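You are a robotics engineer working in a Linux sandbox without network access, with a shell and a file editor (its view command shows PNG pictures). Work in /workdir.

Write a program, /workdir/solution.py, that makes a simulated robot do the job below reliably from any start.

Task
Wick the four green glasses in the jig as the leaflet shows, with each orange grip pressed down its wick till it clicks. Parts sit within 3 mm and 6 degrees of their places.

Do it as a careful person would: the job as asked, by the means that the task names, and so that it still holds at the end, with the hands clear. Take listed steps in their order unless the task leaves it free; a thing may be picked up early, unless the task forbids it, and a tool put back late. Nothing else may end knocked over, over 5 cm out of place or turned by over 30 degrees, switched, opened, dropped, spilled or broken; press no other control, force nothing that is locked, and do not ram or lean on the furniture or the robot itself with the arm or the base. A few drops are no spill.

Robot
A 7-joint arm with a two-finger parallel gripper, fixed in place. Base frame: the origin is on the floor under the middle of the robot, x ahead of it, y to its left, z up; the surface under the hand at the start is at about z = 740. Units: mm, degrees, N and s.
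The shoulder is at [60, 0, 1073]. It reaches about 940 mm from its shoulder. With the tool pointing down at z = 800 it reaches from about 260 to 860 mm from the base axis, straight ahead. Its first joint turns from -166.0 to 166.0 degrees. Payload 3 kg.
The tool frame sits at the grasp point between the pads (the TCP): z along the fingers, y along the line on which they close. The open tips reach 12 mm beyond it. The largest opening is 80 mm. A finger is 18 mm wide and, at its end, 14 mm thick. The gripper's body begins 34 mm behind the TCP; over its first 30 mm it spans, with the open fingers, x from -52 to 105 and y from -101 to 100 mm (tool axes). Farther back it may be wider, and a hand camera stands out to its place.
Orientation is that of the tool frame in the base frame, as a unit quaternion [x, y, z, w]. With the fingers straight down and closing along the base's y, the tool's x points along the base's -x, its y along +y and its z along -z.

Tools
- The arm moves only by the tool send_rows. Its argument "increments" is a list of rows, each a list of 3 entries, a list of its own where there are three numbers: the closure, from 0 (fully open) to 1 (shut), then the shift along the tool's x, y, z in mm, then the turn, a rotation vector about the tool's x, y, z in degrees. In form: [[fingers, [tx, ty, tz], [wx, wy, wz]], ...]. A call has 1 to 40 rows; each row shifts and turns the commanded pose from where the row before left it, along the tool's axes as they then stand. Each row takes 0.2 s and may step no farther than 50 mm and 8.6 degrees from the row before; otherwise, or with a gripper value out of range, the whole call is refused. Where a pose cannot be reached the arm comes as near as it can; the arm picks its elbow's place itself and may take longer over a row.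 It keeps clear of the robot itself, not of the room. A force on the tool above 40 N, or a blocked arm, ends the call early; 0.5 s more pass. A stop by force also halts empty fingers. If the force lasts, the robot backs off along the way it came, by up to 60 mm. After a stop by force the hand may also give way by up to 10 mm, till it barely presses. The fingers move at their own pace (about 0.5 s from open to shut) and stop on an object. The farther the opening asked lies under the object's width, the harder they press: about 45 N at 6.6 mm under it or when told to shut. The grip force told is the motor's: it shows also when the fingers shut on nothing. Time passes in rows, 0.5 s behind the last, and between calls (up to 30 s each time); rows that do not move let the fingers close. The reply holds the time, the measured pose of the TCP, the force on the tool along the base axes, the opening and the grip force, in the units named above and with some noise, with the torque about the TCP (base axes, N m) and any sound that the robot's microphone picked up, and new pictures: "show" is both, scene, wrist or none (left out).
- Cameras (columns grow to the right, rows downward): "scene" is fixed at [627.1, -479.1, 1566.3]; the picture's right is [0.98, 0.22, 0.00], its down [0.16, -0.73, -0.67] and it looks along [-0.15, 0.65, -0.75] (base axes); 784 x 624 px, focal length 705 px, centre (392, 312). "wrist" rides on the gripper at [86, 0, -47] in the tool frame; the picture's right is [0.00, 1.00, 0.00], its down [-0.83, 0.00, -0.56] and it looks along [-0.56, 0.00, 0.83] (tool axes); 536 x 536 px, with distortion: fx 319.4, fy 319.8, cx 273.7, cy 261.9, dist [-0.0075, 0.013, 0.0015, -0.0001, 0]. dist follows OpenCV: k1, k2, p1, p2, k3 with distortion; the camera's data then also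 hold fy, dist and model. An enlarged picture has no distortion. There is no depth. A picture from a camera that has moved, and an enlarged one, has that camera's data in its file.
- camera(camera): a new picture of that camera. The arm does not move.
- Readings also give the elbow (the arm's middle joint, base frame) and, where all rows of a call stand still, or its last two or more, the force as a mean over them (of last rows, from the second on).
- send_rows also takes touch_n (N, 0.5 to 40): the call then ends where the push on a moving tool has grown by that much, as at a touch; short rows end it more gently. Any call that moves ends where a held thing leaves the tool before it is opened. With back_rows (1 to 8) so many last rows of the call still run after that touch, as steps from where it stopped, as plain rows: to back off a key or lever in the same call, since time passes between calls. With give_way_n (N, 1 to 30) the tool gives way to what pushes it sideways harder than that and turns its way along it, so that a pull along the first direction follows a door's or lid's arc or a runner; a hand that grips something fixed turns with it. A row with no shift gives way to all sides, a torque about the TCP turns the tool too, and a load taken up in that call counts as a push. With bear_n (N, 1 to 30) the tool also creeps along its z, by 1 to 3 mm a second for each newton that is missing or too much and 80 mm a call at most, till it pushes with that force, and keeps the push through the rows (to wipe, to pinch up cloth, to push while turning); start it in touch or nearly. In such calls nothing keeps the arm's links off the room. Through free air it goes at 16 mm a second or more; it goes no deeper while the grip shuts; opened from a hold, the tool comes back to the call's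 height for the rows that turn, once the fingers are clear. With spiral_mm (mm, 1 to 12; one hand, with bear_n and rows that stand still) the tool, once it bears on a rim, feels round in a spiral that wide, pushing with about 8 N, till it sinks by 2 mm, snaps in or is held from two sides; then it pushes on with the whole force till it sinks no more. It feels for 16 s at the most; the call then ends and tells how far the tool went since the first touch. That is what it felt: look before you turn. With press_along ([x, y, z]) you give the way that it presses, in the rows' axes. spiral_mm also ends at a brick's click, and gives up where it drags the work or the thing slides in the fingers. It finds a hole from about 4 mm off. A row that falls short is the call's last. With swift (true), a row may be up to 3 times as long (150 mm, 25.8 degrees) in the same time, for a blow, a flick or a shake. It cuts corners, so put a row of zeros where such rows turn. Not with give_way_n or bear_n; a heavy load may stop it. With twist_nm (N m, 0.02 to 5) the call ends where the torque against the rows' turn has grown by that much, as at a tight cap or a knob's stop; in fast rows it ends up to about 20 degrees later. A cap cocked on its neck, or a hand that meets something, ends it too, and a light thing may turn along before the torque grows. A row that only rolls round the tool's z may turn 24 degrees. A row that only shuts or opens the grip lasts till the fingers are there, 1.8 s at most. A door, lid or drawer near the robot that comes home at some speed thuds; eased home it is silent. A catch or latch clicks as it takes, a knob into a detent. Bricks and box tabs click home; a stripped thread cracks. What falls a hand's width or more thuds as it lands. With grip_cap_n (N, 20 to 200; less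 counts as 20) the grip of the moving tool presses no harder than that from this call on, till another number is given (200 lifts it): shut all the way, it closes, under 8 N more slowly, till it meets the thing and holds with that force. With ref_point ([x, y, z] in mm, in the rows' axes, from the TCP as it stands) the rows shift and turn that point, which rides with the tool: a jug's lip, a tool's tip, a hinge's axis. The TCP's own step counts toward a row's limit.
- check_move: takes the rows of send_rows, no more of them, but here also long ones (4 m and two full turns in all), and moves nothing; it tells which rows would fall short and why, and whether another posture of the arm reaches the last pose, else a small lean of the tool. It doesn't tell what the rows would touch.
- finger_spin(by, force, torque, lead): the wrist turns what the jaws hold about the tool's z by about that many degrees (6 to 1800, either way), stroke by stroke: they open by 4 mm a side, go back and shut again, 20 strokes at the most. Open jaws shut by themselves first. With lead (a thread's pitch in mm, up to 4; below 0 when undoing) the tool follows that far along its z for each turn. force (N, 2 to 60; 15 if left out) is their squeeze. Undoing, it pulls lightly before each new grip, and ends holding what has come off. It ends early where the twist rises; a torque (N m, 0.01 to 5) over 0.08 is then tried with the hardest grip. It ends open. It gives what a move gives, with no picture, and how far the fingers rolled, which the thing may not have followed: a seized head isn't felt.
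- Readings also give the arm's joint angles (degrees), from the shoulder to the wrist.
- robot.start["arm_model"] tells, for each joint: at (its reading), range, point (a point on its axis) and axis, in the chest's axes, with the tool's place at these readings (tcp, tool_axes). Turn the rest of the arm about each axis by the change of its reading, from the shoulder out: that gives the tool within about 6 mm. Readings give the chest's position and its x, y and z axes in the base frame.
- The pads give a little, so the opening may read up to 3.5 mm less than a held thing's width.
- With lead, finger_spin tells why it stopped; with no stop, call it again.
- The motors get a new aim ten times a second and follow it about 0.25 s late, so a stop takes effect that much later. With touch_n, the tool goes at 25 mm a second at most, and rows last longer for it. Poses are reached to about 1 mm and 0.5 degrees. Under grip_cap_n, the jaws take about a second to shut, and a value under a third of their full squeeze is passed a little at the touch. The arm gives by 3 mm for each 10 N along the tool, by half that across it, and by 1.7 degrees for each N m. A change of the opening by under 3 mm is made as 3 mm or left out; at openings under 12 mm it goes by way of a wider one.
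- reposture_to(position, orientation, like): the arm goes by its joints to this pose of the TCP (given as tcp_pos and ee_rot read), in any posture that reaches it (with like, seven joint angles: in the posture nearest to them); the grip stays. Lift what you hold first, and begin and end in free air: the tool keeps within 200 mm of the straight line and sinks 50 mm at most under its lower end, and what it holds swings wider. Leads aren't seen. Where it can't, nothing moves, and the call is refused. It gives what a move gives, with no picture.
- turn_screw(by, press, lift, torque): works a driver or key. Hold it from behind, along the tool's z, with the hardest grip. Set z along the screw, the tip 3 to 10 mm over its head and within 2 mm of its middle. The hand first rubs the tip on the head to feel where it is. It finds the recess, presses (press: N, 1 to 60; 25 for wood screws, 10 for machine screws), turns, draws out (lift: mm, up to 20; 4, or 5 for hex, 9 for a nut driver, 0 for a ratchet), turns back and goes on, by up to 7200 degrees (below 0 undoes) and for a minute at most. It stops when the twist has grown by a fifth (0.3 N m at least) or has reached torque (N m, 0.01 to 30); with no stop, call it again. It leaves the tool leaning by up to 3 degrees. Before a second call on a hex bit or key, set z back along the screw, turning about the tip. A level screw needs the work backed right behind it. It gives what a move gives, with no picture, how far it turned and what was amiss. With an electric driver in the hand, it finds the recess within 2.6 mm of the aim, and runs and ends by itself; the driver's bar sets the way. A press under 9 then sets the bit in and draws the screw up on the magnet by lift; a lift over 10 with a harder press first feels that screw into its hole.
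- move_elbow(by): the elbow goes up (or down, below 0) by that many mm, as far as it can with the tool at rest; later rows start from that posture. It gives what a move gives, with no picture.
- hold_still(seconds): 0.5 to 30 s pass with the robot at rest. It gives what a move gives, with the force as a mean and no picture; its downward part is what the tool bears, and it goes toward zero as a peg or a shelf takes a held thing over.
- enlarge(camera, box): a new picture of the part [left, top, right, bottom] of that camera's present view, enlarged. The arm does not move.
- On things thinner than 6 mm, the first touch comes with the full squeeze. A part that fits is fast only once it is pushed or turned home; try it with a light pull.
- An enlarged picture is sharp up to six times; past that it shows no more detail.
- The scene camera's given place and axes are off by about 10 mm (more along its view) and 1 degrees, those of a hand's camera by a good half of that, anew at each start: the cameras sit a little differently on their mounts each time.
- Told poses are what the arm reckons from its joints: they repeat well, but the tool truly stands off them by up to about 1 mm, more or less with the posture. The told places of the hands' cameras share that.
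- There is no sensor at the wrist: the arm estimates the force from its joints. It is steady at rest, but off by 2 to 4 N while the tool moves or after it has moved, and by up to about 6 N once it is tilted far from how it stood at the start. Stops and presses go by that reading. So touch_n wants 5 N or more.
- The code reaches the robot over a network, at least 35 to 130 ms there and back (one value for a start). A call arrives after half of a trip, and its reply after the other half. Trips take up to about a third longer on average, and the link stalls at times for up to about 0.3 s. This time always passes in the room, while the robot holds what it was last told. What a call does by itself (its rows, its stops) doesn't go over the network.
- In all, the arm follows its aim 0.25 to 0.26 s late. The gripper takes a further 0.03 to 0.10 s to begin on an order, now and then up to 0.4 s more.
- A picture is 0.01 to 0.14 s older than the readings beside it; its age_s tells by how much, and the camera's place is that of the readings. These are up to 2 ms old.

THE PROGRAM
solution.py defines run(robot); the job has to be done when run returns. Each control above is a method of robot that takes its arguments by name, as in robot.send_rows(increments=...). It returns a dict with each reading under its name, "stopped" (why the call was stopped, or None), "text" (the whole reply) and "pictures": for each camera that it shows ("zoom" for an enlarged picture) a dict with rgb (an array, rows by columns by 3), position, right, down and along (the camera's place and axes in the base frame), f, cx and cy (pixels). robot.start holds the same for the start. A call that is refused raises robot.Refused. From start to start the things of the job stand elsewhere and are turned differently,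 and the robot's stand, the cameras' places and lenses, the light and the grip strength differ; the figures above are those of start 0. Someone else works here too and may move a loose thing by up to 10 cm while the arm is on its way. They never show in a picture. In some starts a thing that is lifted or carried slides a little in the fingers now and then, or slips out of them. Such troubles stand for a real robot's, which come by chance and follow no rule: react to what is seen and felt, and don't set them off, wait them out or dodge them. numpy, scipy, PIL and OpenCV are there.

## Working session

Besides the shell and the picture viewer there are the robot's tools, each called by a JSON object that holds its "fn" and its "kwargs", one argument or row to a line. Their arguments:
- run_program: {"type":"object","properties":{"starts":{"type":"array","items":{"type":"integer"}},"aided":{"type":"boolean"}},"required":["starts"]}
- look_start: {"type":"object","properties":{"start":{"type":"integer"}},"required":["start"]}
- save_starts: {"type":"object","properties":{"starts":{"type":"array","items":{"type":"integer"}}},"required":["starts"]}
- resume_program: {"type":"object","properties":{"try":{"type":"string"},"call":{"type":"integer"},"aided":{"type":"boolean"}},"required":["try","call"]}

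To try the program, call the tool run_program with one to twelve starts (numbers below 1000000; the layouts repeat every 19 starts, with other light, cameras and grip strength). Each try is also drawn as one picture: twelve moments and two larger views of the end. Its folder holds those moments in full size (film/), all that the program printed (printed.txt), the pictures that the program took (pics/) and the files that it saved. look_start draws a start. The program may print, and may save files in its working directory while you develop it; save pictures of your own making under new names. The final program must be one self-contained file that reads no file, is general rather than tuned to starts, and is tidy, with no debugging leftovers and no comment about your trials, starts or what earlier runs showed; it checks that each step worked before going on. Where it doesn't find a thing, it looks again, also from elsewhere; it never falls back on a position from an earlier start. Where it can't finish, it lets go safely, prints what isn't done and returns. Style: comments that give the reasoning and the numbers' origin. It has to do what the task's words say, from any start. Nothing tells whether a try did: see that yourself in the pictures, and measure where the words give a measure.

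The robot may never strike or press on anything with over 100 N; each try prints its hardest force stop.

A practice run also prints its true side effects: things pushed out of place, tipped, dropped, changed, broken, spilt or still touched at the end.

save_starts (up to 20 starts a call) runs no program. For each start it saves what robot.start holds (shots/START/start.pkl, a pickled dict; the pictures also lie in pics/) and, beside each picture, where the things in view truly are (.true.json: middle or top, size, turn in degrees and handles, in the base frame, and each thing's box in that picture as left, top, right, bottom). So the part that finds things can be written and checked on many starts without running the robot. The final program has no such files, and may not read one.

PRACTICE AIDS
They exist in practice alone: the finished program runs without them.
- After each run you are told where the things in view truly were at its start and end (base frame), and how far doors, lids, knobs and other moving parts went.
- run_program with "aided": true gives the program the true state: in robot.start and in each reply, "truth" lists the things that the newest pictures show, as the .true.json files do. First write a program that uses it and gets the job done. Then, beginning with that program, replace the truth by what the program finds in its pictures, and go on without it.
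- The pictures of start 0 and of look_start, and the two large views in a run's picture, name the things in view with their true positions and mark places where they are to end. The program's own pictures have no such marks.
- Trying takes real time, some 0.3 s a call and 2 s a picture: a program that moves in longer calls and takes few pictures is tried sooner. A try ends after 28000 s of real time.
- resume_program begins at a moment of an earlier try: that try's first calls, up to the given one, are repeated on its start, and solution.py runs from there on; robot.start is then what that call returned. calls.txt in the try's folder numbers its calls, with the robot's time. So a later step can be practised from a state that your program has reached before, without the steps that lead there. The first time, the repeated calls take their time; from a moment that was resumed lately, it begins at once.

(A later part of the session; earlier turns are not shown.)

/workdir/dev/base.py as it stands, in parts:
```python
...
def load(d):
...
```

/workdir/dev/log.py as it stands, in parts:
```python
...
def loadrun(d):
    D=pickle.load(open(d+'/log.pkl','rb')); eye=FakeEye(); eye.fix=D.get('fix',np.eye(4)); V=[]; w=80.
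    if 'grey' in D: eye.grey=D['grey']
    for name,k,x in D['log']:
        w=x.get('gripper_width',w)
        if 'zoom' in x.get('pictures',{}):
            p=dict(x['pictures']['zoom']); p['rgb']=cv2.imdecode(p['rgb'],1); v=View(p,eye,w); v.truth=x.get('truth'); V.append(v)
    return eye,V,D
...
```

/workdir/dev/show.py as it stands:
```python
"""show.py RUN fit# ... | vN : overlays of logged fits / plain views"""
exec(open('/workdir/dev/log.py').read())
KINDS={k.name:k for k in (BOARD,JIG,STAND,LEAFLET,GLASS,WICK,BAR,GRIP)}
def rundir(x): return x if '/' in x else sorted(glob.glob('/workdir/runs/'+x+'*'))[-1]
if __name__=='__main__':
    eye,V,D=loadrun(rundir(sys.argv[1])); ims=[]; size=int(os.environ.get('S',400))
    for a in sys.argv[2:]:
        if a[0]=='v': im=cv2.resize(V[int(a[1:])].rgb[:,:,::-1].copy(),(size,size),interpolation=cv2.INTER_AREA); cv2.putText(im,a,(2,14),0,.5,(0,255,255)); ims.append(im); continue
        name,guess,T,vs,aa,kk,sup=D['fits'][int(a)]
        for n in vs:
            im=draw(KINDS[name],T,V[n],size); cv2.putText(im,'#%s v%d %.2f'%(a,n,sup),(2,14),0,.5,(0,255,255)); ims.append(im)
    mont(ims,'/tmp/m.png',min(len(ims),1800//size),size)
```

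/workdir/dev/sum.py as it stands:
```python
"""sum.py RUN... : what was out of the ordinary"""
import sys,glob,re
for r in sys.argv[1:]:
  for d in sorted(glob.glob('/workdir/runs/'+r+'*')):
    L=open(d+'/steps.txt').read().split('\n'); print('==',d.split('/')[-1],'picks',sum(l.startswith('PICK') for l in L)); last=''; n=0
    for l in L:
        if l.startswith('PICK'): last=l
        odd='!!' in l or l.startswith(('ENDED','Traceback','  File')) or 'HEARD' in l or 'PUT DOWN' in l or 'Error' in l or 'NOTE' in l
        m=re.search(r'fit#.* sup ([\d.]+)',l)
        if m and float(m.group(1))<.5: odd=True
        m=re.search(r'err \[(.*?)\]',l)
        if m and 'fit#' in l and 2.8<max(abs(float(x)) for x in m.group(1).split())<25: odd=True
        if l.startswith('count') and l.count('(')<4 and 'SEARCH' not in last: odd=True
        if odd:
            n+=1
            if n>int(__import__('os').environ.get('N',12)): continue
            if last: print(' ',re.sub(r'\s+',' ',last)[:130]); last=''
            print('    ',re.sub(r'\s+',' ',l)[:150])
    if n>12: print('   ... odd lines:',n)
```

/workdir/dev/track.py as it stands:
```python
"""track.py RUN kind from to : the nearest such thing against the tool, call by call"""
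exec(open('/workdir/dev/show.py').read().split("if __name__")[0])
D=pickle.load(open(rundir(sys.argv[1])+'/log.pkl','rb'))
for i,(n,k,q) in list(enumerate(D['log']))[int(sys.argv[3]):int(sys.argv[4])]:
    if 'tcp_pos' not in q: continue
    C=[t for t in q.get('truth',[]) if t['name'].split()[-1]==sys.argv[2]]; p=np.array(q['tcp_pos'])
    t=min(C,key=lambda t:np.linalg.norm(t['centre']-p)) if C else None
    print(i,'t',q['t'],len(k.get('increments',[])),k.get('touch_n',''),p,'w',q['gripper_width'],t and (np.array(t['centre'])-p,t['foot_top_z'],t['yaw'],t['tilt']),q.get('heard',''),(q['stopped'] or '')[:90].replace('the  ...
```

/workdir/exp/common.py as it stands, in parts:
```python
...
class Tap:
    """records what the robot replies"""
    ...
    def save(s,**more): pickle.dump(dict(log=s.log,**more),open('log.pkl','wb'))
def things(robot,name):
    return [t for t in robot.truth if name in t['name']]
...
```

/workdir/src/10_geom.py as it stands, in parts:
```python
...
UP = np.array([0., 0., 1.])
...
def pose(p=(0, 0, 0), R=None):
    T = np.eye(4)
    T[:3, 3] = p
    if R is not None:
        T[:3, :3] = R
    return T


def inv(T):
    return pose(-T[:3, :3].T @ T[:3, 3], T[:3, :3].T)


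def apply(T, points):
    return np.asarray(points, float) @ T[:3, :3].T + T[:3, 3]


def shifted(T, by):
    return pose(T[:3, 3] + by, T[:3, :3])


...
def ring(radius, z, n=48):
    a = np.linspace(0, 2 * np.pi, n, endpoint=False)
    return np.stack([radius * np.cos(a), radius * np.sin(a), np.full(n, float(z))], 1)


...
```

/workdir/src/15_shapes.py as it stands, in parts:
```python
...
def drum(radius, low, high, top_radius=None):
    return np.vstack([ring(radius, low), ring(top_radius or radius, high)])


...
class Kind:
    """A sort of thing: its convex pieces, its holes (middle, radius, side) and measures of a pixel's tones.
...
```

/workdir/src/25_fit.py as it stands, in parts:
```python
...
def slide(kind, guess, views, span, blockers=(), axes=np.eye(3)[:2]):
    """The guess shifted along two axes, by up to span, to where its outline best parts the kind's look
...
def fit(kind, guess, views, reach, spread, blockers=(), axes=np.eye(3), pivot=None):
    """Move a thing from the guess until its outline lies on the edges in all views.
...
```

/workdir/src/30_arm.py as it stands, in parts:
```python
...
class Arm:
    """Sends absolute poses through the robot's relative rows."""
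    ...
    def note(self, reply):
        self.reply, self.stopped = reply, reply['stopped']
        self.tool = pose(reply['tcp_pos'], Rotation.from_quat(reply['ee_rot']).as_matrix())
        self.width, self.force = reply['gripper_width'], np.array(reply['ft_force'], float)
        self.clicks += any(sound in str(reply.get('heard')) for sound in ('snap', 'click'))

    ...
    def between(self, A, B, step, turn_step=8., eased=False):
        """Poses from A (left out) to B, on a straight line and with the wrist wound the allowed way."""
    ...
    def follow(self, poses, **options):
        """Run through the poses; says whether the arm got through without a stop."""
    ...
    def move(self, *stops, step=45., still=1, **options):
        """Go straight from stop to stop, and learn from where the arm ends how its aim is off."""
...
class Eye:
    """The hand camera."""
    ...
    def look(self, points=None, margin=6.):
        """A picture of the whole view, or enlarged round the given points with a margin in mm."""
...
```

```bash
cd /workdir; N=14 python3 dev/sum.py 016
```

```text
== 016_start2 picks 17
  PICK glass [-302, -166, 782.2] tilt 0 hand [72, 0, 0] key [0. 0. 0.] open 68 site 1 [0, 0, 0] cost 0.0 call 32
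      !! put_in the glass would not go in | t 87.0 tcp [-41, 0, 828.4] w 51.5
      fit#7 glass v15 sup 0.86 moved [-0.4 -0.2 0.6] 0.5deg err [-1.1 -0.9 2.9] tilt 0.5/3
      !! put_in the glass would not go in | t 95.8 tcp [-42, 1, 827.7] w 51.5
      PUT DOWN [-280, 73, 752.6] tilt 2
  PICK wick [274, -60, 804.9] tilt 0 hand [-8, 0, 0] key [0. 0. 0.] open 19.0 site 2 [37, 0, 0] cost 1.1 call 123
      fit#32 wick v36 sup 0.90 moved [ 1.9 -1.7 -0.1] 3.2deg err [-14.6 -9.4 0.9] tilt 3.2/23
      !! put_in wick: it is not seated | t 258.8 tcp [41, 1, 903.1] w 16.0
     count wick [([-121, 1, 819.9], 1), ([-39, 1, 819.9], 1), ([229, -60, 804.9], 0)]
     count wick [([-121, 1, 819.9], 1), ([-39, 1, 819.9], 1), ([229, -60, 804.9], 0)]
  PICK wick [229, -60, 804.9] tilt 0 hand [27, 0, 0] key [0. 0. 0.] open 19.0 site 2 [41, 0, 0] cost 1.1 call 160
      !! advance no wick is to be had | t 324.9 tcp [42, 0, 906.3] w 16.0
      !! travel no clear way | t 338.7 tcp [299, -110, 1012.2] w 16.0
     count wick [([-121, 1, 819.9], 1), ([-39, 1, 819.9], 1), ([42, 2, 819.9], 2)]
      !! advance no wick is to be had | t 364.6 tcp [-280, 41, 1011.0] w 16.0
     count wick [([-121, 1, 819.9], 1), ([-39, 1, 819.9], 1), ([42, 2, 819.9], 2)]
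      !! advance no wick is to be had | t 389.3 tcp [-280, 41, 1012.0] w 16.0
   ... odd lines: 31
== 016_start3 picks 16
== 016_start4 picks 18
  PICK glass [-141, 104, 780.4] tilt 6 hand [56, 1, 0] key [7.5 0. 0. ] open 68 site 2 [12, 7, 0] cost 0.4 call 70
      fit#9 glass v29 sup 0.64 moved [0.4 0.1 0.9] 0.5deg err [ 3. 0.7 -2.3] tilt 0.3/7
      !! put_in the glass would not go in | t 180.0 tcp [40, 0, 830.7] w 51.5
      fit#11 glass v30 sup 0.77 moved [ 1.5 0.1 -0.2] 0.4deg err [ 4.8 -0. -2.2] tilt 0.3/7
      !! put_in the glass would not go in | t 190.6 tcp [39, -1, 830.2] w 51.5
      PUT DOWN [-179, -146, 752.0] tilt 0
  PICK glass [-177, -155, 782.6] tilt 0 hand [60, 0, 0] key [0. 0. 0.] open 68 site 2 [0, 0, 0] cost 0.0 call 101
      !! put_in the glass would not go in | t 237.3 tcp [40, 1, 832.0] w 51.4
      !! put_in the glass would not go in | t 247.3 tcp [41, 0, 831.2] w 51.4
      PUT DOWN [-178, -147, 752.0] tilt 0
  PICK glass [-180, -146, 782.5] tilt 0 hand [64, 0, 0] key [0. 0. 0.] open 68 site 2 [2, 0, 0] cost 0.0 call 132
      !! put_in the glass would not go in | t 294.0 tcp [40, 1, 831.8] w 51.8
  PICK grip [-23, 78, 759.4] tilt 0 hand [57, 22, 0] key [22.5 0. 0. ] open 31 site 0 [57, 22, 0] cost 8.6 call 274
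      fit#65 grip v75 sup 1.00 moved [ 0.6 0.9 -1.4] 1.9deg err [ 0.1 0.9 -3.1] tilt 1.7/0
== 016_start5 picks 18
  PICK glass [-320, -163, 782.2] tilt 0 hand [71, 0, 0] key [0. 0. 0.] open 68 site 0 [54, 0, 0] cost 0.0 call 26
      !! put_in the glass would not go in | t 83.5 tcp [-123, 0, 829.8] w 51.8
      !! put_in the glass would not go in | t 92.6 tcp [-122, 0, 828.7] w 51.8
      PUT DOWN [-281, -4, 752.5] tilt 3
  PICK glass [-281, -1, 782.4] tilt 0 hand [62, 0, 0] key [0. 0. 0.] open 68 site 0 [46, 0, 0] cost 0.0 call 57
      !! put_in the glass would not go in | t 134.3 tcp [-122, 0, 830.5] w 51.8
      !! put_in the glass would not go in | t 143.6 tcp [-123, 0, 829.1] w 51.8
      PUT DOWN [-281, -9, 751.7] tilt 1
  PICK glass [-281, -6, 782.2] tilt 0 hand [59, 0, 0] key [0. 0. 0.] open 68 site 0 [43, 0, 0] cost 0.0 call 88
      !! put_in the glass would not go in | t 185.1 tcp [-123, 1, 830.6] w 51.5
  PICK wick [273, -61, 804.5] tilt 0 hand [-4, 0, 0] key [0. 0. 0.] open 19.0 site 2 [40, 0, 0] cost 1.0 call 171
      fit#39 wick v46 sup 0.82 moved [ 2.1 -0.6 -0.1] 2.9deg err [-13.6 -10.3 0.4] tilt 2.9/23
== 016_start7 picks 22
     count glass [([-156, -151, 782.9], 0), ([-350, -93, 780.6], 8)]
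     count glass [([-156, -151, 782.9], 0), ([-350, -93, 780.6], 8), ([-291, 7, 780.7], 8)]
  PICK glass [-350, -94, 780.6] tilt 7 hand [81, -8, 0] key [0. 0. 0.] open 68 site 1 [82, 0, 0] cost 0.4 call 146
      fit#4 glass v69 sup 0.84 moved [ 0. 0.7 -0.2] 0.0deg err [ 0.5 4. -2.6] tilt 7.8/0
  PICK glass [-292, 6, 780.7] tilt 7 hand [71, 0, 0] key [7.5 0. 0. ] open 68 site 2 [12, 7, 0] cost 0.4 call 158
      fit#8 glass v72 sup 0.81 moved [-0.1 -0.1 0. ] 0.2deg err [ 0.4 3.8 -2.3] tilt 7.6/0
      !! advance no glass is to be had | t 382.5 tcp [42, 2, 867.7] w 65.7
     count glass [([-123, -1, 796.8], 0), ([-41, 0, 796.6], 0), ([41, -1, 796.9], 0)]
      !! advance no glass is to be had | t 490.5 tcp [-257, 96, 902.8] w 65.7
  PICK glass [-228, 96, 777.8] tilt 9 hand [92, -2, 0] key [7.5 0. 0. ] open 68 site 3 [1, 7, 0] cost 0.7 call 240
      fit#12 glass v109 sup 0.85 moved [-0.5 0.6 -0. ] 0.0deg err [-1.3 7.3 -5.2] tilt 9.6/0
      !! pick glass: the fingers did not close on it | t 527.0 tcp [-46, 42, 1064.7] w 68.0
  PICK glass [-231, 98, 776.5] tilt 17 hand [95, -2, 0] key [15. 0. 0.] open 68 site 3 [7, 15, 0] cost 1.6 call 263
      fit#13 glass v116 sup 0.92 moved [-0.7 0.8 0. ] 0.0deg err [-2.2 10.9 -6.5] tilt 17.4/0
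      !! pick glass: the fingers did not close on it | t 544.3 tcp [-45, 46, 1114.6] w 67.9
  PICK glass [-227, 95, 783.4] tilt 18 hand [94, -3, 0] key [15. 0. 0.] open 68 site 3 [13, 15, 0] cost 1.0 call 286
      fit#14 glass v123 sup 0.90 moved [-0.6 0.2 -0. ] 0.2deg err [-1.5 6. 0.3] tilt 18.2/0
      !! pick glass: the fingers did not close on it | t 561.6 tcp [-48, 49, 1139.3] w 68.1
  PICK glass [-227, 95, 783.4] tilt 17 hand [96, -3, 0] key [15. 0. 0.] open 68 site 3 [-13, 15, 0] cost 1.1 call 309
      fit#15 glass v130 sup 0.89 moved [-0.3 0.2 -0. ] 0.1deg err [-1.6 6. 0.3] tilt 18.0/0
   ... odd lines: 37
== 016_start8 picks 16
  PICK glass [-229, -72, 782.3] tilt 0 hand [46, 0, 0] key [0. 0. 0.] open 68 site 1 [0, 0, 0] cost 0.0 call 33
      !! put_in the glass would not go in | t 88.9 tcp [-40, 2, 829.8] w 52.0
```

```bash
cd /workdir && grep -A22 -m1 'PICK glass' runs/016_start5/steps.txt | cut -c1-130; python3 dev/track.py 016_start5 glass 30 44 | cut -c1-200
```

```text
PICK glass [-320, -163, 782.2] tilt 0 hand [71, 0, 0] key [0. 0. 0.] open 68 site 0 [54, 0, 0] cost 0.0 call 26
      fit#0 glass v13 sup 0.95 moved [-0.4 -0.6  0.3] 0.1deg err [ 0.2 -0.2 -0.4] tilt 0.1/0
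   width 51.8 32.2
      fit#1 glass v14 sup 0.87 moved [-0.5 -0.5  2.3] 3.9deg err [ 0.1 -1.   2.2] tilt 4.0/0
      fit#2 jig v14 sup 0.72 moved [ 1.   0.8 -0. ] 0.0deg err [ 1.   1.1 -1. ] tilt 0.0/0
   touch 7 above goal 19.3 F [-3.5 -2.8  3.4]  
   touch 7 above goal 18.8 F [-3.3  0.   0.3]  
   touch 10 above goal 18.2 F [-1.9 -0.8  0.3]  
  !! put_in the glass would not go in | t 83.5 tcp [-123, 0, 829.8] w 51.8
      fit#3 glass v15 sup 0.86 moved [-0.3 -0.3  0.5] 0.3deg err [-0.1 -0.6  2.1] tilt 0.4/4
      fit#4 jig v15 sup 0.67 moved [0.3 0.1 0. ] 0.0deg err [ 1.3  1.1 -1. ] tilt 0.0/0
   touch 7 above goal 19.9 F [-2.4 -1.3  0.4]  
   touch 7 above goal 19.8 F [-1.9  0.6 -0.4]  
   touch 10 above goal 19.7 F [-3.4 -0.9  2.3]  
  !! put_in the glass would not go in | t 92.6 tcp [-122, 0, 828.7] w 51.8
   PUT DOWN [-281, -4, 752.5] tilt 3
   touch 7 above goal 11.9 F [-2.6 -1.   0. ]  
   inspect glass [-281, -1, 782.4] v18 sup 0.84 [0.84 0.84 0.83] err [-0.4  0.6 -0.6] tilt 0.4/0
PICK glass [-281, -1, 782.4] tilt 0 hand [62, 0, 0] key [0. 0. 0.] open 68 site 0 [46, 0, 0] cost 0.0 call 57
      fit#5 glass v19 sup 0.95 moved [-0.3 -0.2  0. ] 0.1deg err [-0.7  0.4 -0.6] tilt 0.5/0
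   width 51.8 31.9
      fit#6 glass v20 sup 0.83 moved [-0.3  0.1  1.3] 2.6deg err [-0.8 -0.2  0.7] tilt 2.7/1
      fit#7 jig v20 sup 0.74 moved [-0.2 -0.5  0. ] 0.0deg err [ 1.   0.6 -1. ] tilt 0.0/0
30 t 73.6 1  [230.9 482.6 800.3] w 51.8 (array([  0.1,   0.4, -17.3]), [752.0, 814.0], -81.0, 0)  
31 t 77.5 16  [486.1 460.2 846.7] w 51.8 (array([ -0.1,   0.8, -17.7]), [798.0, 860.0], -98.0, 0)  
33 t 79.3 5  [486.2 459.7 828.8] w 51.8 (array([  0.8,   1.3, -16.8]), [778.0, 845.0], -98.0, 4)  
34 t 80.4 9 7 [486.1 459.3 826.6] w 51.8 (array([  0.9,   1.7, -17.6]), [776.0, 843.0], -98.0, 4)  stopped in row 3: the force on the tool changed by as much as was asked; the commanded pos
35 t 81.5 8 7 [485.8 458.9 826.1] w 51.8 (array([  1.2,   1.1, -17.1]), [775.0, 842.0], -98.0, 4)  stopped in row 3: the force on the tool changed by as much as was asked; the commanded pos
36 t 82.5 9 10 [486.1 459.  825.5] w 51.8 (array([  0.9,   1. , -16.5]), [775.0, 842.0], -98.0, 4)  stopped in row 2: the force on the tool changed by as much as was asked; the commanded pos
37 t 83.5 2  [486.5 459.7 829.8] w 51.8 (array([  0.5,   1.3, -16.8]), [779.0, 846.0], -97.0, 4)  
38 t 84.9 4  [486.1 459.1 860. ] w 51.8 (array([  0.9,   0.9, -17. ]), [810.0, 876.0], -97.0, 4)  
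39 t 86.8 6  [486.6 459.  845.1] w 51.8 (array([  0.4,   1. , -17.1]), [795.0, 861.0], -97.0, 4)  
41 t 88.5 5  [487.8 459.4 828.7] w 51.8 (array([  1.2,   0.6, -16.7]), [779.0, 845.0], -97.0, 4)  
42 t 89.5 9 7 [487.6 459.4 826.7] w 51.8 (array([  1.4,   0.6, -16.7]), [776.0, 843.0], -97.0, 4)  stopped in row 2: the force on the tool changed by as much as was asked; the commanded pos
43 t 90.6 9 7 [487.3 459.7 826.6] w 51.8 (array([  0.7,   1.3, -16.6]), [776.0, 843.0], -97.0, 4)  stopped in row 2: the force on the tool changed by as much as was asked; the commanded pos
```

```bash
cd /workdir && S=450 python3 dev/show.py 016_start5 0 1 && cp /tmp/m.png /tmp/m1.png && S=450 python3 dev/show.py 016_start7 4 13 && cp /tmp/m.png /tmp/m2.png && S=450 python3 dev/show.py 016_start4 8 9 && cp /tmp/m.png /tmp/m3.png && S=450 python3 dev/show.py 016_start2 5 7 && python3 - <<'E'
import cv2,numpy as np
a=[cv2.imread('/tmp/m%s.png'%k) for k in ('1','2','3','')]
cv2.imwrite('/tmp/m.png',np.vstack([np.hstack(a[:2]),np.hstack(a[2:])]))
E
```

```text
(no output)
```

View /tmp/m.png

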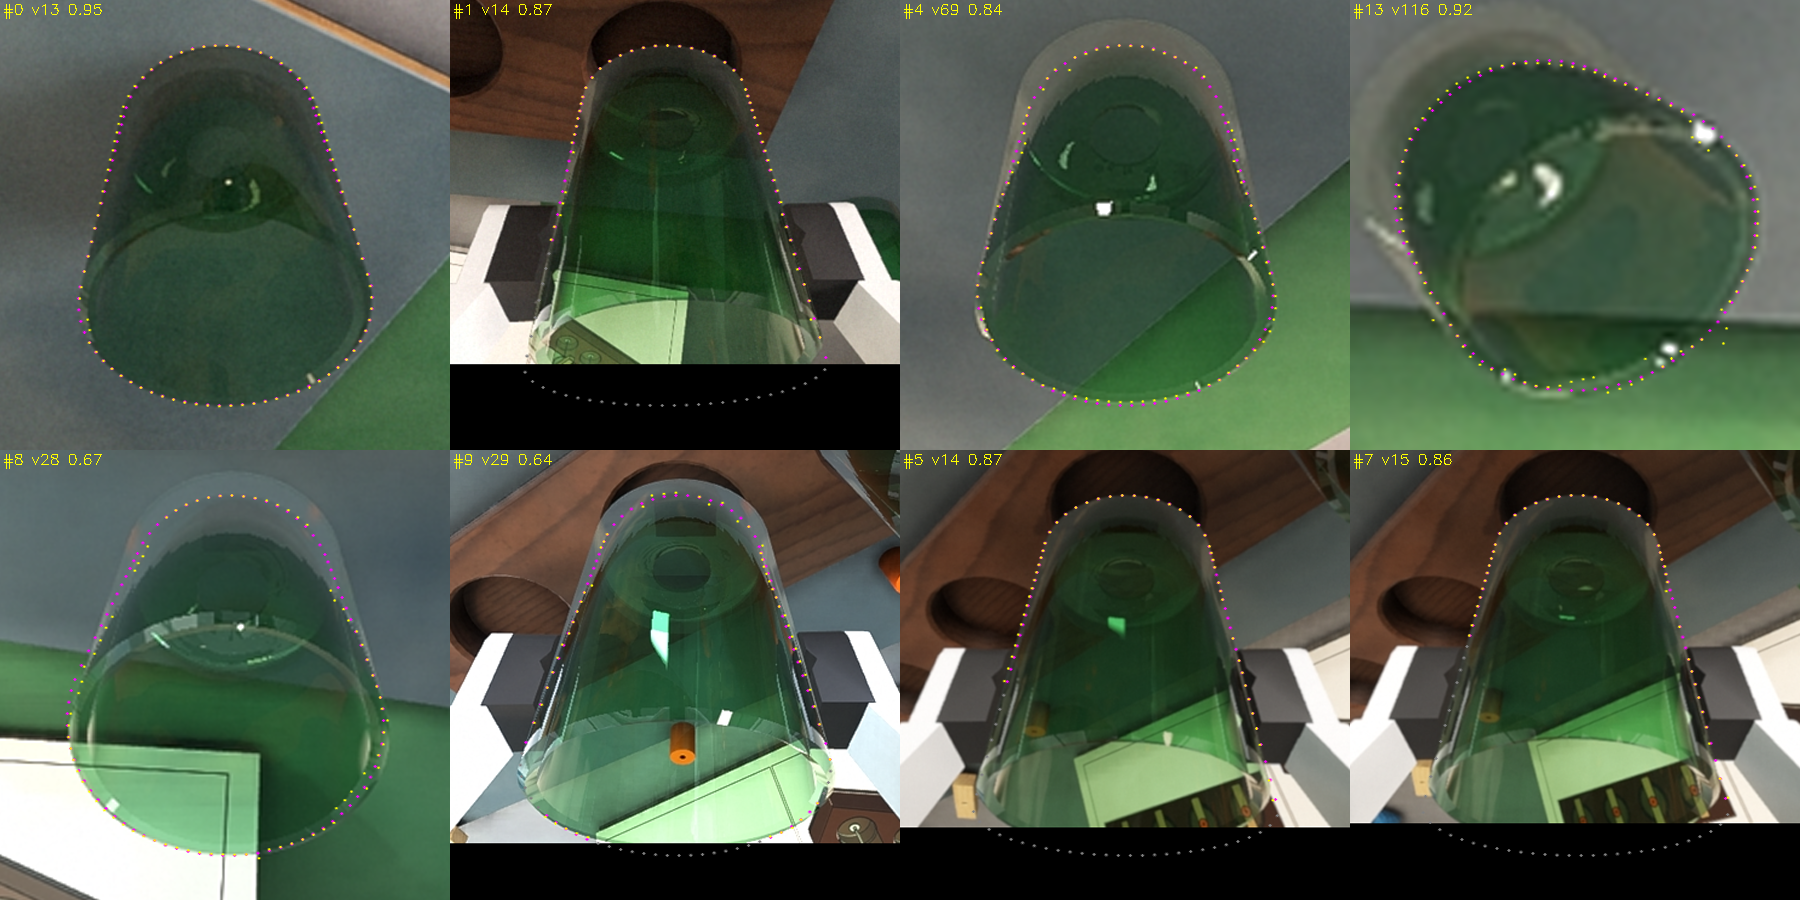

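```bash
cd /workdir && python3 dev/track.py 016_start5 wick 171 183 | cut -c1-150; python3 dev/track.py 016_start2 wick 123 132 | cut -c1-150; python3 - <<'E'
import pickle
D=pickle.load(open('/workdir/runs/016_start7/log.pkl','rb'))
for i in range(238,248):
    n,k,q=D['log'][i]
    print(i,n,len(k.get('increments',[])),q.get('tcp_pos'),q.get('joint angles'),q.get('stopped'), [l for l in q['text'].split('\n') if 'short' in l or 'reach' in l])
E
```

```text
171 t 317.3 14  [722.3 136.1 883.3] w 19.0 (array([  0.7,   0.9, -78.3]), [758.0, 853.0], -45.0, 0)  
173 t 318.6 3  [723.7 136.6 869.1] w 19.0 (array([ -0.7,   0.4, -64.1]), [758.0, 853.0], -45.0, 0)  
174 t 321.2 10 7 [723.8 136.9 829.9] w 19.0 (array([ -0.8,   0.1, -24.9]), [758.0, 853.0], -45.0, 0)  
175 t 322.2 1  [724.  136.7 830.1] w 2.0 (array([ -1. ,   0.3, -24.1]), [758.0, 853.0], -39.0, 0)  
176 t 328.7 29  [602.3 343.9 919.2] w 2.0 (array([ -1.3,   0.1, -24.2]), [848.0, 943.0], 18.0, 1)  
178 t 330.4 5  [601.9 343.1 903.7] w 2.0 (array([ -0.9,  -0.1, -23.7]), [833.0, 928.0], 18.0, 1)  
179 t 335.2 20 7 [602.2 343.3 844.7] w 2.0 (array([ -0.2,  -0.3, -22.7]), [775.0, 870.0], 18.0, 1)  stopped in row 20: the force on the tool changed b
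180 t 336.2 1  [602.2 343.4 844.5] w 16.0 (array([ 15.8,   9.6, -25.5]), [772.0, 866.0], 17.0, 23)  
181 t 338.3 8  [602.1 343.3 899.7] w 16.0 (array([ 15.9,   9.7, -80.7]), [772.0, 866.0], 17.0, 23)  
123 t 238.7 14  [724.7 136.2 884.8] w 19.1 (array([ -1.7,  -0.2, -79.8]), [758.0, 853.0], -45.0, 0)  
125 t 239.9 3  [724.9 135.9 870.2] w 19.1 (array([ -1.9,   0.1, -65.2]), [758.0, 853.0], -45.0, 0)  
126 t 242.5 10 7 [725.5 135.7 830.7] w 19.1 (array([ -2.5,   0.3, -25.7]), [758.0, 853.0], -45.0, 0)  
127 t 243.4 1  [725.5 136.1 831.5] w 2.0 (array([ -2.5,   0.9, -26.5]), [758.0, 853.0], -32.0, 0)  
128 t 249.9 29  [602.5 343.2 921.8] w 2.0 (array([ -1.5,  -1.2, -25.8]), [848.0, 943.0], 15.0, 0)  
130 t 251.5 5  [602.7 343.2 905.5] w 2.0 (array([ -1.7,  -1.2, -25.5]), [832.0, 927.0], 15.0, 1)  
131 t 255.7 19 7 [603.5 343.4 848.4] w 2.0 (array([ -2.5,  -1.4, -26.4]), [775.0, 870.0], 15.0, 0)  stopped in row 18: the force on the tool changed b
238 send_rows 23 [461.8, 468.1, 1011.5] [163.5, -59.9, -91.1, 103.6, -61.1, 81.9, 38.9] None ['out of reach, approached as far as the arm can: row 1 (row 1: joint 1 at its end (1 is at the shoulder); short by 5.0 mm and 3.0 degrees)']
239 enlarge 0 None None None []
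240 send_rows 16 [462.1, 468.9, 1012.4] [163.8, -61.4, -90.3, 103.2, -62.3, 83.2, 39.4] None ['out of reach, approached as far as the arm can: row 1 (row 1: joint 1 at its end (1 is at the shoulder); short by 15.0 mm and 4.0 degrees)']
241 enlarge 0 None None None []
242 send_rows 10 [462.3, 468.9, 1011.0] [163.8, -61.4, -90.4, 103.3, -62.4, 83.1, 39.4] None ['out of reach, approached as far as the arm can: row 1 (row 1: joint 1 at its end (1 is at the shoulder); short by 18.0 mm and 3.0 degrees)']
243 send_rows 40 [462.9, 469.5, 1010.8] [163.9, -62.6, -89.7, 103.0, -63.4, 83.9, 39.2] None ['out of reach, approached as far as the arm can: row 1 (row 1: joint 1 at its end (1 is at the shoulder); short by 4.0 mm and 1.0 degrees)']
244 send_rows 20 [462.9, 469.5, 1009.5] [163.9, -62.6, -89.9, 103.1, -63.5, 83.9, 39.3] None ['out of reach, approached as far as the arm can: row 1 (row 1: joint 1 at its end (1 is at the shoulder); short by 4.0 mm and 1.0 degrees)']
245 send_rows 1 [463.3, 469.7, 1009.4] [163.8, -62.5, -89.9, 103.3, -63.8, 83.5, 39.4] None []
246 send_rows 1 [463.3, 469.7, 1009.4] [163.8, -62.5, -89.9, 103.3, -63.8, 83.5, 39.4] None []
247 send_rows 4 [463.4, 470.6, 1064.7] [163.8, -52.7, -90.5, 99.9, -53.8, 83.1, 35.0] None []
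```

```bash
cd /workdir && grep -h 'fit#.* wick' runs/016_start5/steps.txt runs/016_start2/steps.txt | cut -c7-110 | sed -n '1,24p' | awk 'NR%3==2'; S=536 python3 dev/show.py 016_start5 37 v45 v46
```

```text
fit#29 wick v39 sup 0.62 moved [-0.2  0.3  0.1] 0.3deg err [ 0.2  0.5 -1.7] tilt 0.2/1
fit#33 wick v42 sup 0.60 moved [ 0.2 -0.  -0.6] 0.6deg err [ 1.  -0.5  0.2] tilt 0.8/1
fit#37 wick v45 sup 0.66 moved [ 0.7  0.4 -0.5] 0.2deg err [ 2.4  0.4 -2.1] tilt 0.1/1
fit#41 wick v48 sup 0.56 moved [0.1 0.4 0.3] 0.6deg err [ 0.2  0.8 -0.6] tilt 0.5/0
fit#22 wick v29 sup 0.58 moved [-0.1  0.2 -0.5] 0.5deg err [0.2 0.5 0.6] tilt 0.5/1
fit#26 wick v32 sup 0.65 moved [ 0.1  0.5 -0.5] 0.3deg err [ 1.2  1.2 -1.7] tilt 0.3/1
fit#30 wick v35 sup 0.63 moved [ 0.1  0.2 -0.4] 0.2deg err [ 1.1  0.7 -1.3] tilt 0.3/1
fit#34 wick v49 sup 0.60 moved [ 0.4 -0.  -0. ] 0.3deg err [ 1.4 -0.6 -0.1] tilt 0.1/1
```

View /tmp/m.png

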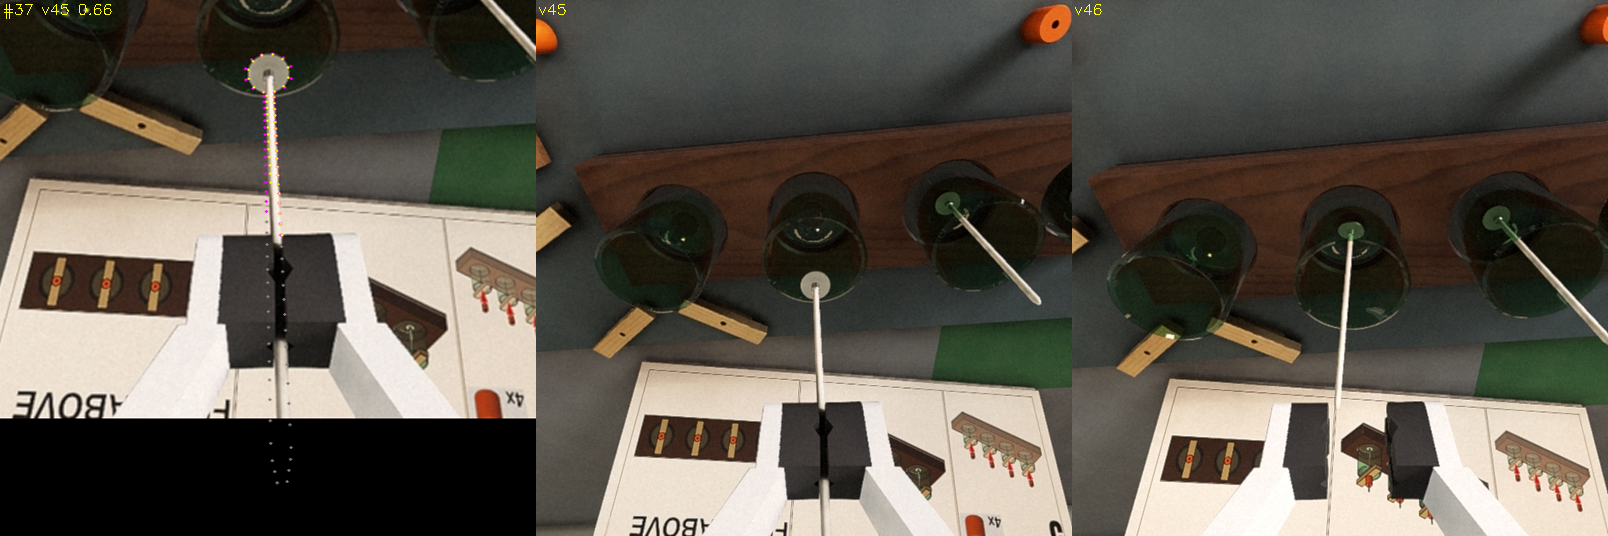

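```bash
cd /workdir && sed -n '176,182p' runs/016_start5/calls.txt | cut -c1-120; cat > exp/e5.py <<'E'
def run(robot):
    D=pickle.load(open('/workdir/runs/016_start5/log.pkl','rb')); st=pickle.load(open('/workdir/shots/5/start.pkl','rb'))
    robot=Tap(robot); robot.start=dict(st,**{k:v for k,v in robot.start.items() if k!='pictures'})
    arm=Arm(robot); arm.closure=1.
    tool=arm.tool; arm.note(st); eye=Eye(robot,arm); arm.note(robot.start); eye.fix=D['fix']; eye.grey=D['grey']
    out=open('steps.txt','w')
    def tab(tag):
        v=eye.look(apply(arm.tool,ring(8,0)+(0,0,73)),2)
        w=min(things(robot,'wick'),key=lambda t:np.linalg.norm(t['centre']-arm.tool[:3,3]))
        print(tag,arm.reply['t'],arm.tool[:3,3],w['centre'],w['foot_top_z'],w['tilt'],file=out,flush=True)
    print(arm.tool[:3,3],arm.width,file=out)
    for k in range(3):
        tab('hover'); arm.note(robot.hold_still(seconds=3))
    C=arm.tool.copy(); C[:3,3]=(603.,344.3,851.)
    arm.move(C,step=10,still=2); tab('low'); eye.look(np.array([603,344,828])+ring(27,0),3)
    for ax in (0,1):
        for d in np.arange(-3,3.1,.5):
            T=shifted(C,C[:3,ax]*d); arm.move(T,step=10,still=2); arm.move(T,still=2)
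            arm.follow(arm.between(arm.aim,shifted(arm.aim,-UP*14),1.5),touch_n=6)
            tab('ax%d %+.1f'%(ax,d)+' '+str(np.round((arm.tool[:3,3]-C[:3,3])@C[:3,:3],1)))
            arm.move(shifted(arm.aim,UP*6),step=10)
    for d in ((2.5,0),(0,-2.5),(0,0),(-2,2)):
        T=shifted(C,C[:3,:2]@d); arm.move(T,step=10,still=2)
        arm.follow(arm.between(arm.aim,shifted(arm.aim,-UP*14),1.5),touch_n=6); tab('before spiral')
        r=robot.send_rows(increments=[[1.,[0,0,0],[0,0,0]]]*3,bear_n=6,spiral_mm=4); arm.note(r); arm.aim=arm.tool.copy()
        print(d,r['stopped'],[l for l in r['text'].split('\n') if 'spiral' in l or 'felt' in l],file=out); tab('after spiral')
        arm.move(shifted(arm.aim,UP*8),step=10)
    robot.save(fix=eye.fix,grey=eye.grey)
E
cat build.py; ls shots | tr '\n' ' '; python3 build.py exp/e5.py
```

```text
176 322.2 s send_rows
177 328.7 s send_rows
178 328.8 s enlarge
179 330.4 s send_rows
180 335.2 s send_rows
181 336.2 s send_rows
182 338.3 s send_rows
"""python3 build.py [experiment.py]: joins src/*.py (and an experiment) into solution.py"""
import sys,glob
parts=[open(f).read().strip('\n') for f in sorted(glob.glob('/workdir/src/*.py'))]
if len(sys.argv)>1:
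    parts+=[open('/workdir/exp/common.py').read()]+[open(f).read() for f in sys.argv[1:]]
open('/workdir/solution.py','w').write('\n\n\n'.join(parts)+'\n')
compile(open('/workdir/solution.py').read(),'solution.py','exec')
0 1 10 11 12 13 14 15 16 17 18 2 3 4 5 6 7 8 9 
```

{"fn": "resume_program", "kwargs": {
  "try": "016_start5",
  "call": 179,
  "aided": true
}}

```text
start 5: the program ran to its end; ended at 567 s after 163 calls; force stops 3, the hardest at 90 N; side effects: wicking wick is still touched; picture: runs/017_start5/film.png
truly, at the start (base frame, mm): wicking jig middle [573.0, 372.0, 766.0], turned -45.0 degrees; candle glass middle [471.0, 645.0, 783.0], turned 84.0 degrees; candle glass middle [367.0, 448.0, 783.0], turned -83.0 degrees; candle glass middle [231.0, 483.0, 783.0], turned -81.0 degrees; candle glass middle [370.0, 329.0, 783.0], turned 98.0 degrees; waxed wick middle [692.0, 168.0, 805.0], turned -45.0 degrees; waxed wick middle [723.0, 136.0, 805.0], turned -45.0 degrees; waxed wick middle [754.0, 105.0, 805.0], turned -45.0 degrees; waxed wick middle [786.0, 74.0, 805.0], turned -45.0 degrees; centring bar middle [793.0, 294.0, 759.0], turned 172.0 degrees; centring bar middle [728.0, 353.0, 759.0], turned 98.0 degrees; centring bar middle [747.0, 209.0, 759.0], turned -18.0 degrees; centring bar middle [865.0, 143.0, 759.0], turned 45.0 degrees; wick grip middle [454.0, 370.0, 760.0], turned -45.0 degrees; wick grip middle [532.0, 173.0, 760.0], turned 35.0 degrees; wick grip middle [506.0, 212.0, 760.0], turned -14.0 degrees
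truly, at the end (base frame, mm): wicking jig middle [573.0, 372.0, 766.0], turned -45.0 degrees; candle glass middle [661.0, 286.0, 797.0], turned 26.0 degrees; candle glass middle [544.0, 402.0, 797.0], turned -142.0 degrees; candle glass middle [487.0, 460.0, 797.0], turned -108.0 degrees; candle glass middle [602.0, 344.0, 797.0], turned 62.0 degrees; waxed wick middle [692.0, 168.0, 805.0], turned -45.0 degrees; waxed wick middle [602.0, 346.0, 830.0], turned -27.0 degrees; waxed wick middle [487.0, 461.0, 820.0], turned 32.0 degrees; waxed wick middle [544.0, 403.0, 820.0], turned 21.0 degrees; centring bar middle [728.0, 353.0, 759.0], turned 98.0 degrees; centring bar middle [747.0, 209.0, 759.0], turned -18.0 degrees; centring bar middle [866.0, 143.0, 759.0], turned 45.0 degrees; wick grip middle [454.0, 370.0, 760.0], turned -45.0 degrees; wick grip middle [532.0, 173.0, 760.0], turned 35.0 degrees; wick grip middle [506.0, 212.0, 760.0], turned -14.0 degrees; wick grip middle [624.0, 175.0, 760.0], turned -147.0 degrees
```

```bash
cd /workdir && cut -c1-260 runs/017_start5/steps.txt; python3 - <<'E'
import pickle
D=pickle.load(open('/workdir/runs/017_start5/log.pkl','rb'))
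for i,(n,k,q) in enumerate(D['log']):
    if q.get('stopped') and 'changed by as much' not in q['stopped']: print(i,q['t'],{a:b for a,b in k.items() if a!='increments'},q['tcp_pos'],q['stopped'][:200])
E
```

```text
[601.9 343.  903.7] 2.0
hover 330.4 [602.12 343.07 903.82] [601.0, 343.0, 880.0] [833.0, 928.0] 1
hover 334.2 [602.12 343.17 903.82] [601.0, 342.0, 881.0] [833.0, 929.0] 1
hover 337.9 [602.12 343.17 903.82] [601.0, 343.0, 882.0] [834.0, 929.0] 1
low 343.9 [603.05 343.95 851.14] [602.0, 343.0, 831.0] [783.0, 878.0] 1
ax0 -3.0 [-2.7 -0.3  8.2] 349.1 [605.72 346.04 842.3 ] [605.0, 346.0, 823.0] [775.0, 870.0] 1
ax0 -2.5 [-2.4  0.3  7.3] 354.8 [605.   346.08 843.71] [604.0, 346.0, 822.0] [775.0, 870.0] 1
ax0 -2.0 [-2.  0.  9.] 360.5 [604.63 345.75 841.91] [603.0, 345.0, 821.0] [774.0, 869.0] 1
ax0 -1.5 [-1.9  0.1 10.8] 366.9 [604.46 345.67 840.38] [604.0, 345.0, 821.0] [773.0, 868.0] 2
ax0 -1.0 [-1.2  0.  11.1] 373.1 [604.27 345.16 839.88] [603.0, 344.0, 821.0] [773.0, 868.0] 1
ax0 -0.5 [-0.4  0.2 12.4] 379.1 [603.44 344.74 838.72] [602.0, 344.0, 821.0] [773.0, 868.0] 1
ax0 +0.0 [-0.   0.3 12.8] 385.1 [603.2  344.49 838.06] [602.0, 344.0, 821.0] [773.0, 868.0] 1
ax0 +0.5 [ 0.5 -0.3 11.2] 391.4 [603.28 344.05 839.69] [602.0, 344.0, 821.0] [773.0, 868.0] 1
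ax0 +1.0 [ 1.1 -0.7 12.3] 397.5 [602.66 343.24 838.45] [602.0, 343.0, 820.0] [773.0, 868.0] 0
ax0 +1.5 [ 1.4 -0.3 13.5] 403.4 [602.38 343.05 837.69] [602.0, 343.0, 821.0] [773.0, 868.0] 0
ax0 +2.0 [ 2.  0. 14.] 409.6 [601.66 343.24 836.96] [601.0, 343.0, 821.0] [773.0, 868.0] 1
ax0 +2.5 [ 2.2  0.  13.7] 415.5 [601.67 343.05 837.17] [601.0, 343.0, 822.0] [774.0, 870.0] 1
ax0 +3.0 [ 3.3  0.1 14. ] 421.6 [600.47 342.48 836.8 ] [600.0, 342.0, 823.0] [775.0, 870.0] 1
ax1 -3.0 [-0.1 -3.2 13.9] 427.6 [605.19 341.77 837.02] [604.0, 342.0, 823.0] [775.0, 870.0] 1
ax1 -2.5 [-0.3 -2.2 14.1] 433.6 [605.07 342.86 836.59] [604.0, 342.0, 823.0] [776.0, 871.0] 1
ax1 -2.0 [ 0.2 -2.  14.3] 439.6 [604.3  342.84 836.7 ] [604.0, 342.0, 823.0] [776.0, 871.0] 1
ax1 -1.5 [ 0.1 -1.6 14. ] 445.6 [604.09 343.24 836.99] [604.0, 343.0, 824.0] [776.0, 871.0] 1
ax1 -1.0 [ 0. -1. 14.] 451.6 [603.79 343.43 837.07] [603.0, 343.0, 823.0] [776.0, 871.0] 1
ax1 -0.5 [-0.1 -0.6 14.1] 457.6 [603.39 343.84 836.98] [603.0, 344.0, 822.0] [775.0, 870.0] 0
ax1 +0.0 [-0.8  0.3 12. ] 463.5 [603.38 345.05 839.09] [603.0, 345.0, 822.0] [775.0, 870.0] 0
ax1 +0.5 [ 0.1  1.  13.9] 469.6 [602.38 345.05 836.89] [602.0, 344.0, 821.0] [773.0, 868.0] 1
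ax1 +1.0 [-0.4  0.9 13.9] 475.6 [602.68 345.46 837.09] [602.0, 345.0, 821.0] [773.0, 868.0] 1
ax1 +1.5 [-0.1  1.2 13.8] 481.6 [602.29 345.45 837.1 ] [601.0, 345.0, 822.0] [774.0, 870.0] 1
ax1 +2.0 [-0.   1.8 13.9] 487.6 [602.1  345.73 836.88] [601.0, 345.0, 823.0] [775.0, 871.0] 1
ax1 +2.5 [-0.2  2.5 13.7] 493.6 [601.79 346.13 837.08] [601.0, 346.0, 824.0] [776.0, 872.0] 1
ax1 +3.0 [ 0.2  2.5 13.8] 499.5 [601.38 346.26 836.8 ] [600.0, 346.0, 823.0] [776.0, 871.0] 1
before spiral 504.4 [601.18 342.55 837.19] [600.0, 342.0, 824.0] [776.0, 871.0] 1
(2.5, 0) stopped in row 3: the force on the tool passed its limit at 90 N (the readings are from after the stop); the commanded pose is now the measured one []
after spiral 521.6 [608.   340.4  837.45] [607.0, 339.0, 824.0] [776.0, 873.0] 6
before spiral 526.4 [604.93 342.65 837.77] [604.0, 342.0, 825.0] [776.0, 873.0] 5
(0, -2.5) None []
after spiral 543.7 [602.51 348.26 834.01] [602.0, 348.0, 821.0] [773.0, 869.0] 4
before spiral 549.0 [602.43 344.54 837.77] [602.0, 344.0, 825.0] [776.0, 873.0] 4
(0, 0) stopped in row 3: the force on the tool passed its limit at 40 N (the readings are from after the stop); the commanded pose is now the measured one []
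after spiral 559.3 [606.56 342.83 834.28] [605.0, 342.0, 821.0] [773.0, 869.0] 2
before spiral 564.5 [603.5  347.07 836.93] [602.0, 346.0, 824.0] [776.0, 872.0] 2
(-2, 2) stopped in row 3: the force on the tool passed its limit at 50 N (the readings are from after the stop); the commanded pose is now the measured one []
after spiral 565.6 [603.87 347.65 835.57] [602.0, 347.0, 822.0] [774.0, 871.0] 4
142 521.6 {'bear_n': 6, 'spiral_mm': 4} [607.8, 340.7, 838.2] stopped in row 3: the force on the tool passed its limit at 90 N (the readings are from after the stop); the commanded pose is now the measured one
154 559.3 {'bear_n': 6, 'spiral_mm': 4} [606.1, 342.8, 834.2] stopped in row 3: the force on the tool passed its limit at 40 N (the readings are from after the stop); the commanded pose is now the measured one
160 565.6 {'bear_n': 6, 'spiral_mm': 4} [603.7, 347.8, 835.7] stopped in row 3: the force on the tool passed its limit at 50 N (the readings are from after the stop); the commanded pose is now the measured one
```

```bash
cd /workdir && S=300 python3 dev/show.py 017 v0 v3 v4 v5 v7 v11 v17 v18 v22 v24 v26 v30
```

```text
(no output)
```

View /tmp/m.png

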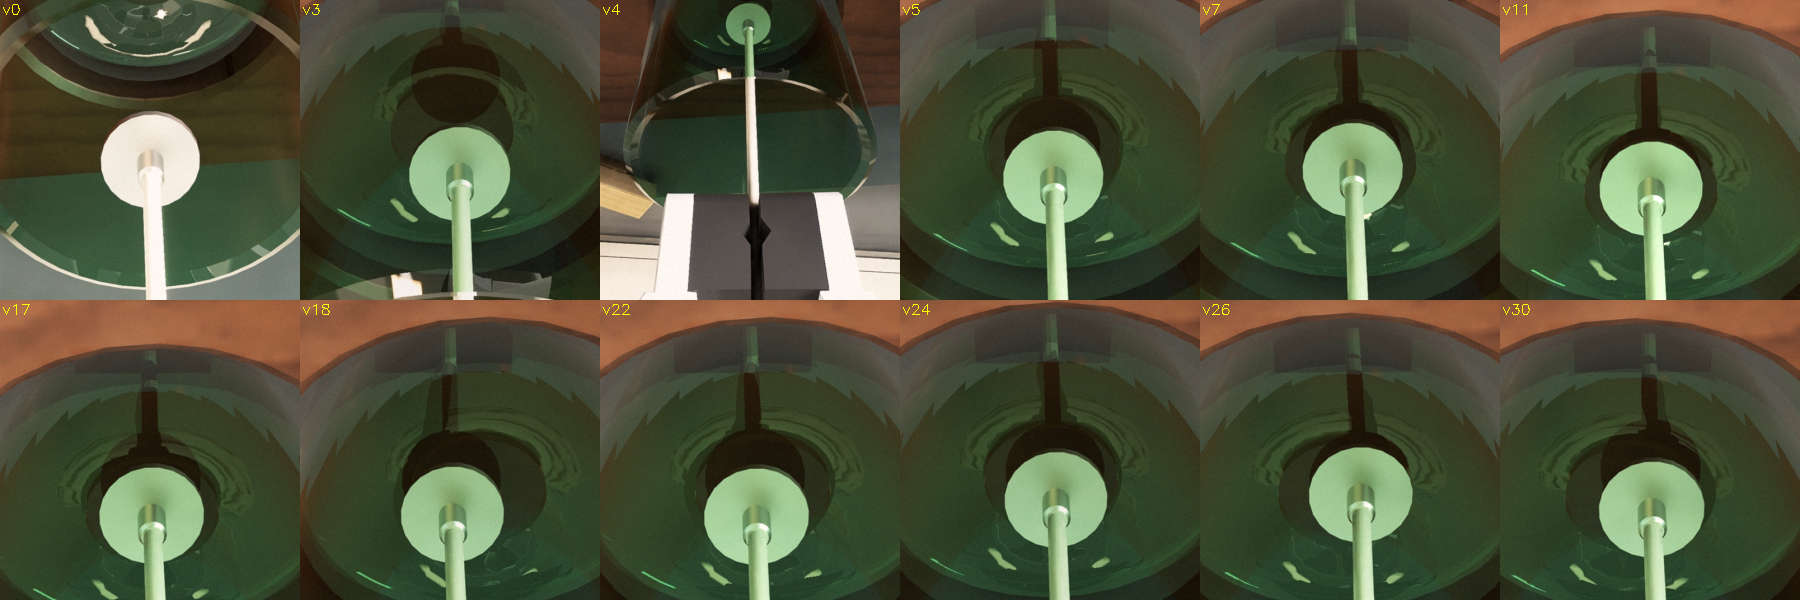

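```bash
cd /workdir && cat > /tmp/t.py <<'E'
exec(open('/workdir/dev/show.py').read().split("if __name__")[0])
eye,V,D=loadrun(rundir('017'))
TAB=Kind('tab',(15,15,1),[drum(7.5,.9,1)],lambda r,b,l:l/.4)
E=[]
for i,v in enumerate(V[:31]):
    if i==4: continue
    w=min([t for t in v.truth if t['name'].endswith('wick')],key=lambda t:np.linalg.norm(t['centre']-v.tool[:3,3]))
    g=pose(apply(v.tool,(0,0,70)))
    g,_=slide(TAB,g,[v],6)
    f=fit(TAB,g,[v],2,[5,5,8,.5,.5,.01])
    E.append(f.T[2,3]-w['foot_top_z'][0])
    print(i,'%.2f'%f.support,f.T[:3,3].round(1),w['foot_top_z'][0],'tool',apply(inv(v.tool),f.T[:3,3]).round(1))
print(np.mean(E[:3]),np.mean(E[3:]),np.std(E[3:]))
E
python3 /tmp/t.py
```

```text
0 0.53 [599.6 342.1 834.6] 833.0 tool [ 1.9  0.1 69.4]
1 0.57 [600.5 344.3 832.5] 833.0 tool [-0.2  1.1 71.5]
2 0.57 [601.5 343.6 832.8] 834.0 tool [-0.5 -0.1 71.2]
3 0.54 [604.2 346.3 778.2] 783.0 tool [-3.   0.3 73.2]
5 0.49 [607.8 348.  769.4] 775.0 tool [-3.5 -0.6 73.1]
6 0.49 [606.8 347.5 769.7] 775.0 tool [-2.9 -0.9 74.2]
7 0.50 [606.5 347.  768.2] 774.0 tool [-2.9 -1.  73.9]
8 0.50 [605.8 347.9 767.2] 773.0 tool [-3.   0.1 73.3]
9 0.54 [606.  347.4 766.9] 773.0 tool [-3.4 -0.2 73.1]
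10 0.51 [605.6 347.2 766.6] 773.0 tool [-3.8 -0.3 72.3]
11 0.55 [606.6 347.3 765.7] 773.0 tool [-4.9 -0.9 72.5]
12 0.52 [606.  346.  767.3] 773.0 tool [-3.9 -1.1 72.6]
13 0.49 [605.4 346.3 766.7] 773.0 tool [-4.6 -0.2 72. ]
14 0.52 [606.1 346.1 766.2] 773.0 tool [-5.4 -0.8 71.7]
15 0.49 [606.5 346.7 765.4] 773.0 tool [-6.6 -1.2 71.8]
16 0.50 [607.2 347.7 765.1] 774.0 tool [-7.8 -0.8 72.2]
17 0.51 [606.7 347.6 765.1] 775.0 tool [-8.6 -0.8 71.9]
18 0.47 [611.4 347.1 765. ] 775.0 tool [-8.8 -0.7 72.2]
19 0.52 [611.2 348.9 764.8] 776.0 tool [-9.1 -0.1 72. ]
20 0.48 [610.6 348.4 765. ] 776.0 tool [-9.  -0.6 71.8]
21 0.54 [610.1 350.  764.9] 776.0 tool [-9.5  0.5 72.3]
22 0.52 [609.9 349.4 765. ] 776.0 tool [-9.1 -0.1 72.2]
23 0.48 [608.7 349.2 764.9] 775.0 tool [-8.1 -0.1 72.2]
24 0.49 [606.9 348.7 768. ] 775.0 tool [-5.6 -0.3 71.2]
25 0.52 [606.5 348.5 765.3] 773.0 tool [-5.9 -0.8 71.8]
26 0.54 [605.3 349.2 765.8] 773.0 tool [-5.   0.4 71.4]
27 0.51 [606.6 349.  765.6] 774.0 tool [-6.2 -0.8 71.7]
28 0.56 [607.5 350.2 764.9] 775.0 tool [-7.6 -0.8 72.1]
29 0.61 [607.4 351.4 765.1] 776.0 tool [-8.3 -0.4 72.2]
30 0.55 [606.8 350.8 765.1] 776.0 tool [-7.7 -0.8 71.8]
-0.012206951657124895 -8.108054354890337 2.126396217198426
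```

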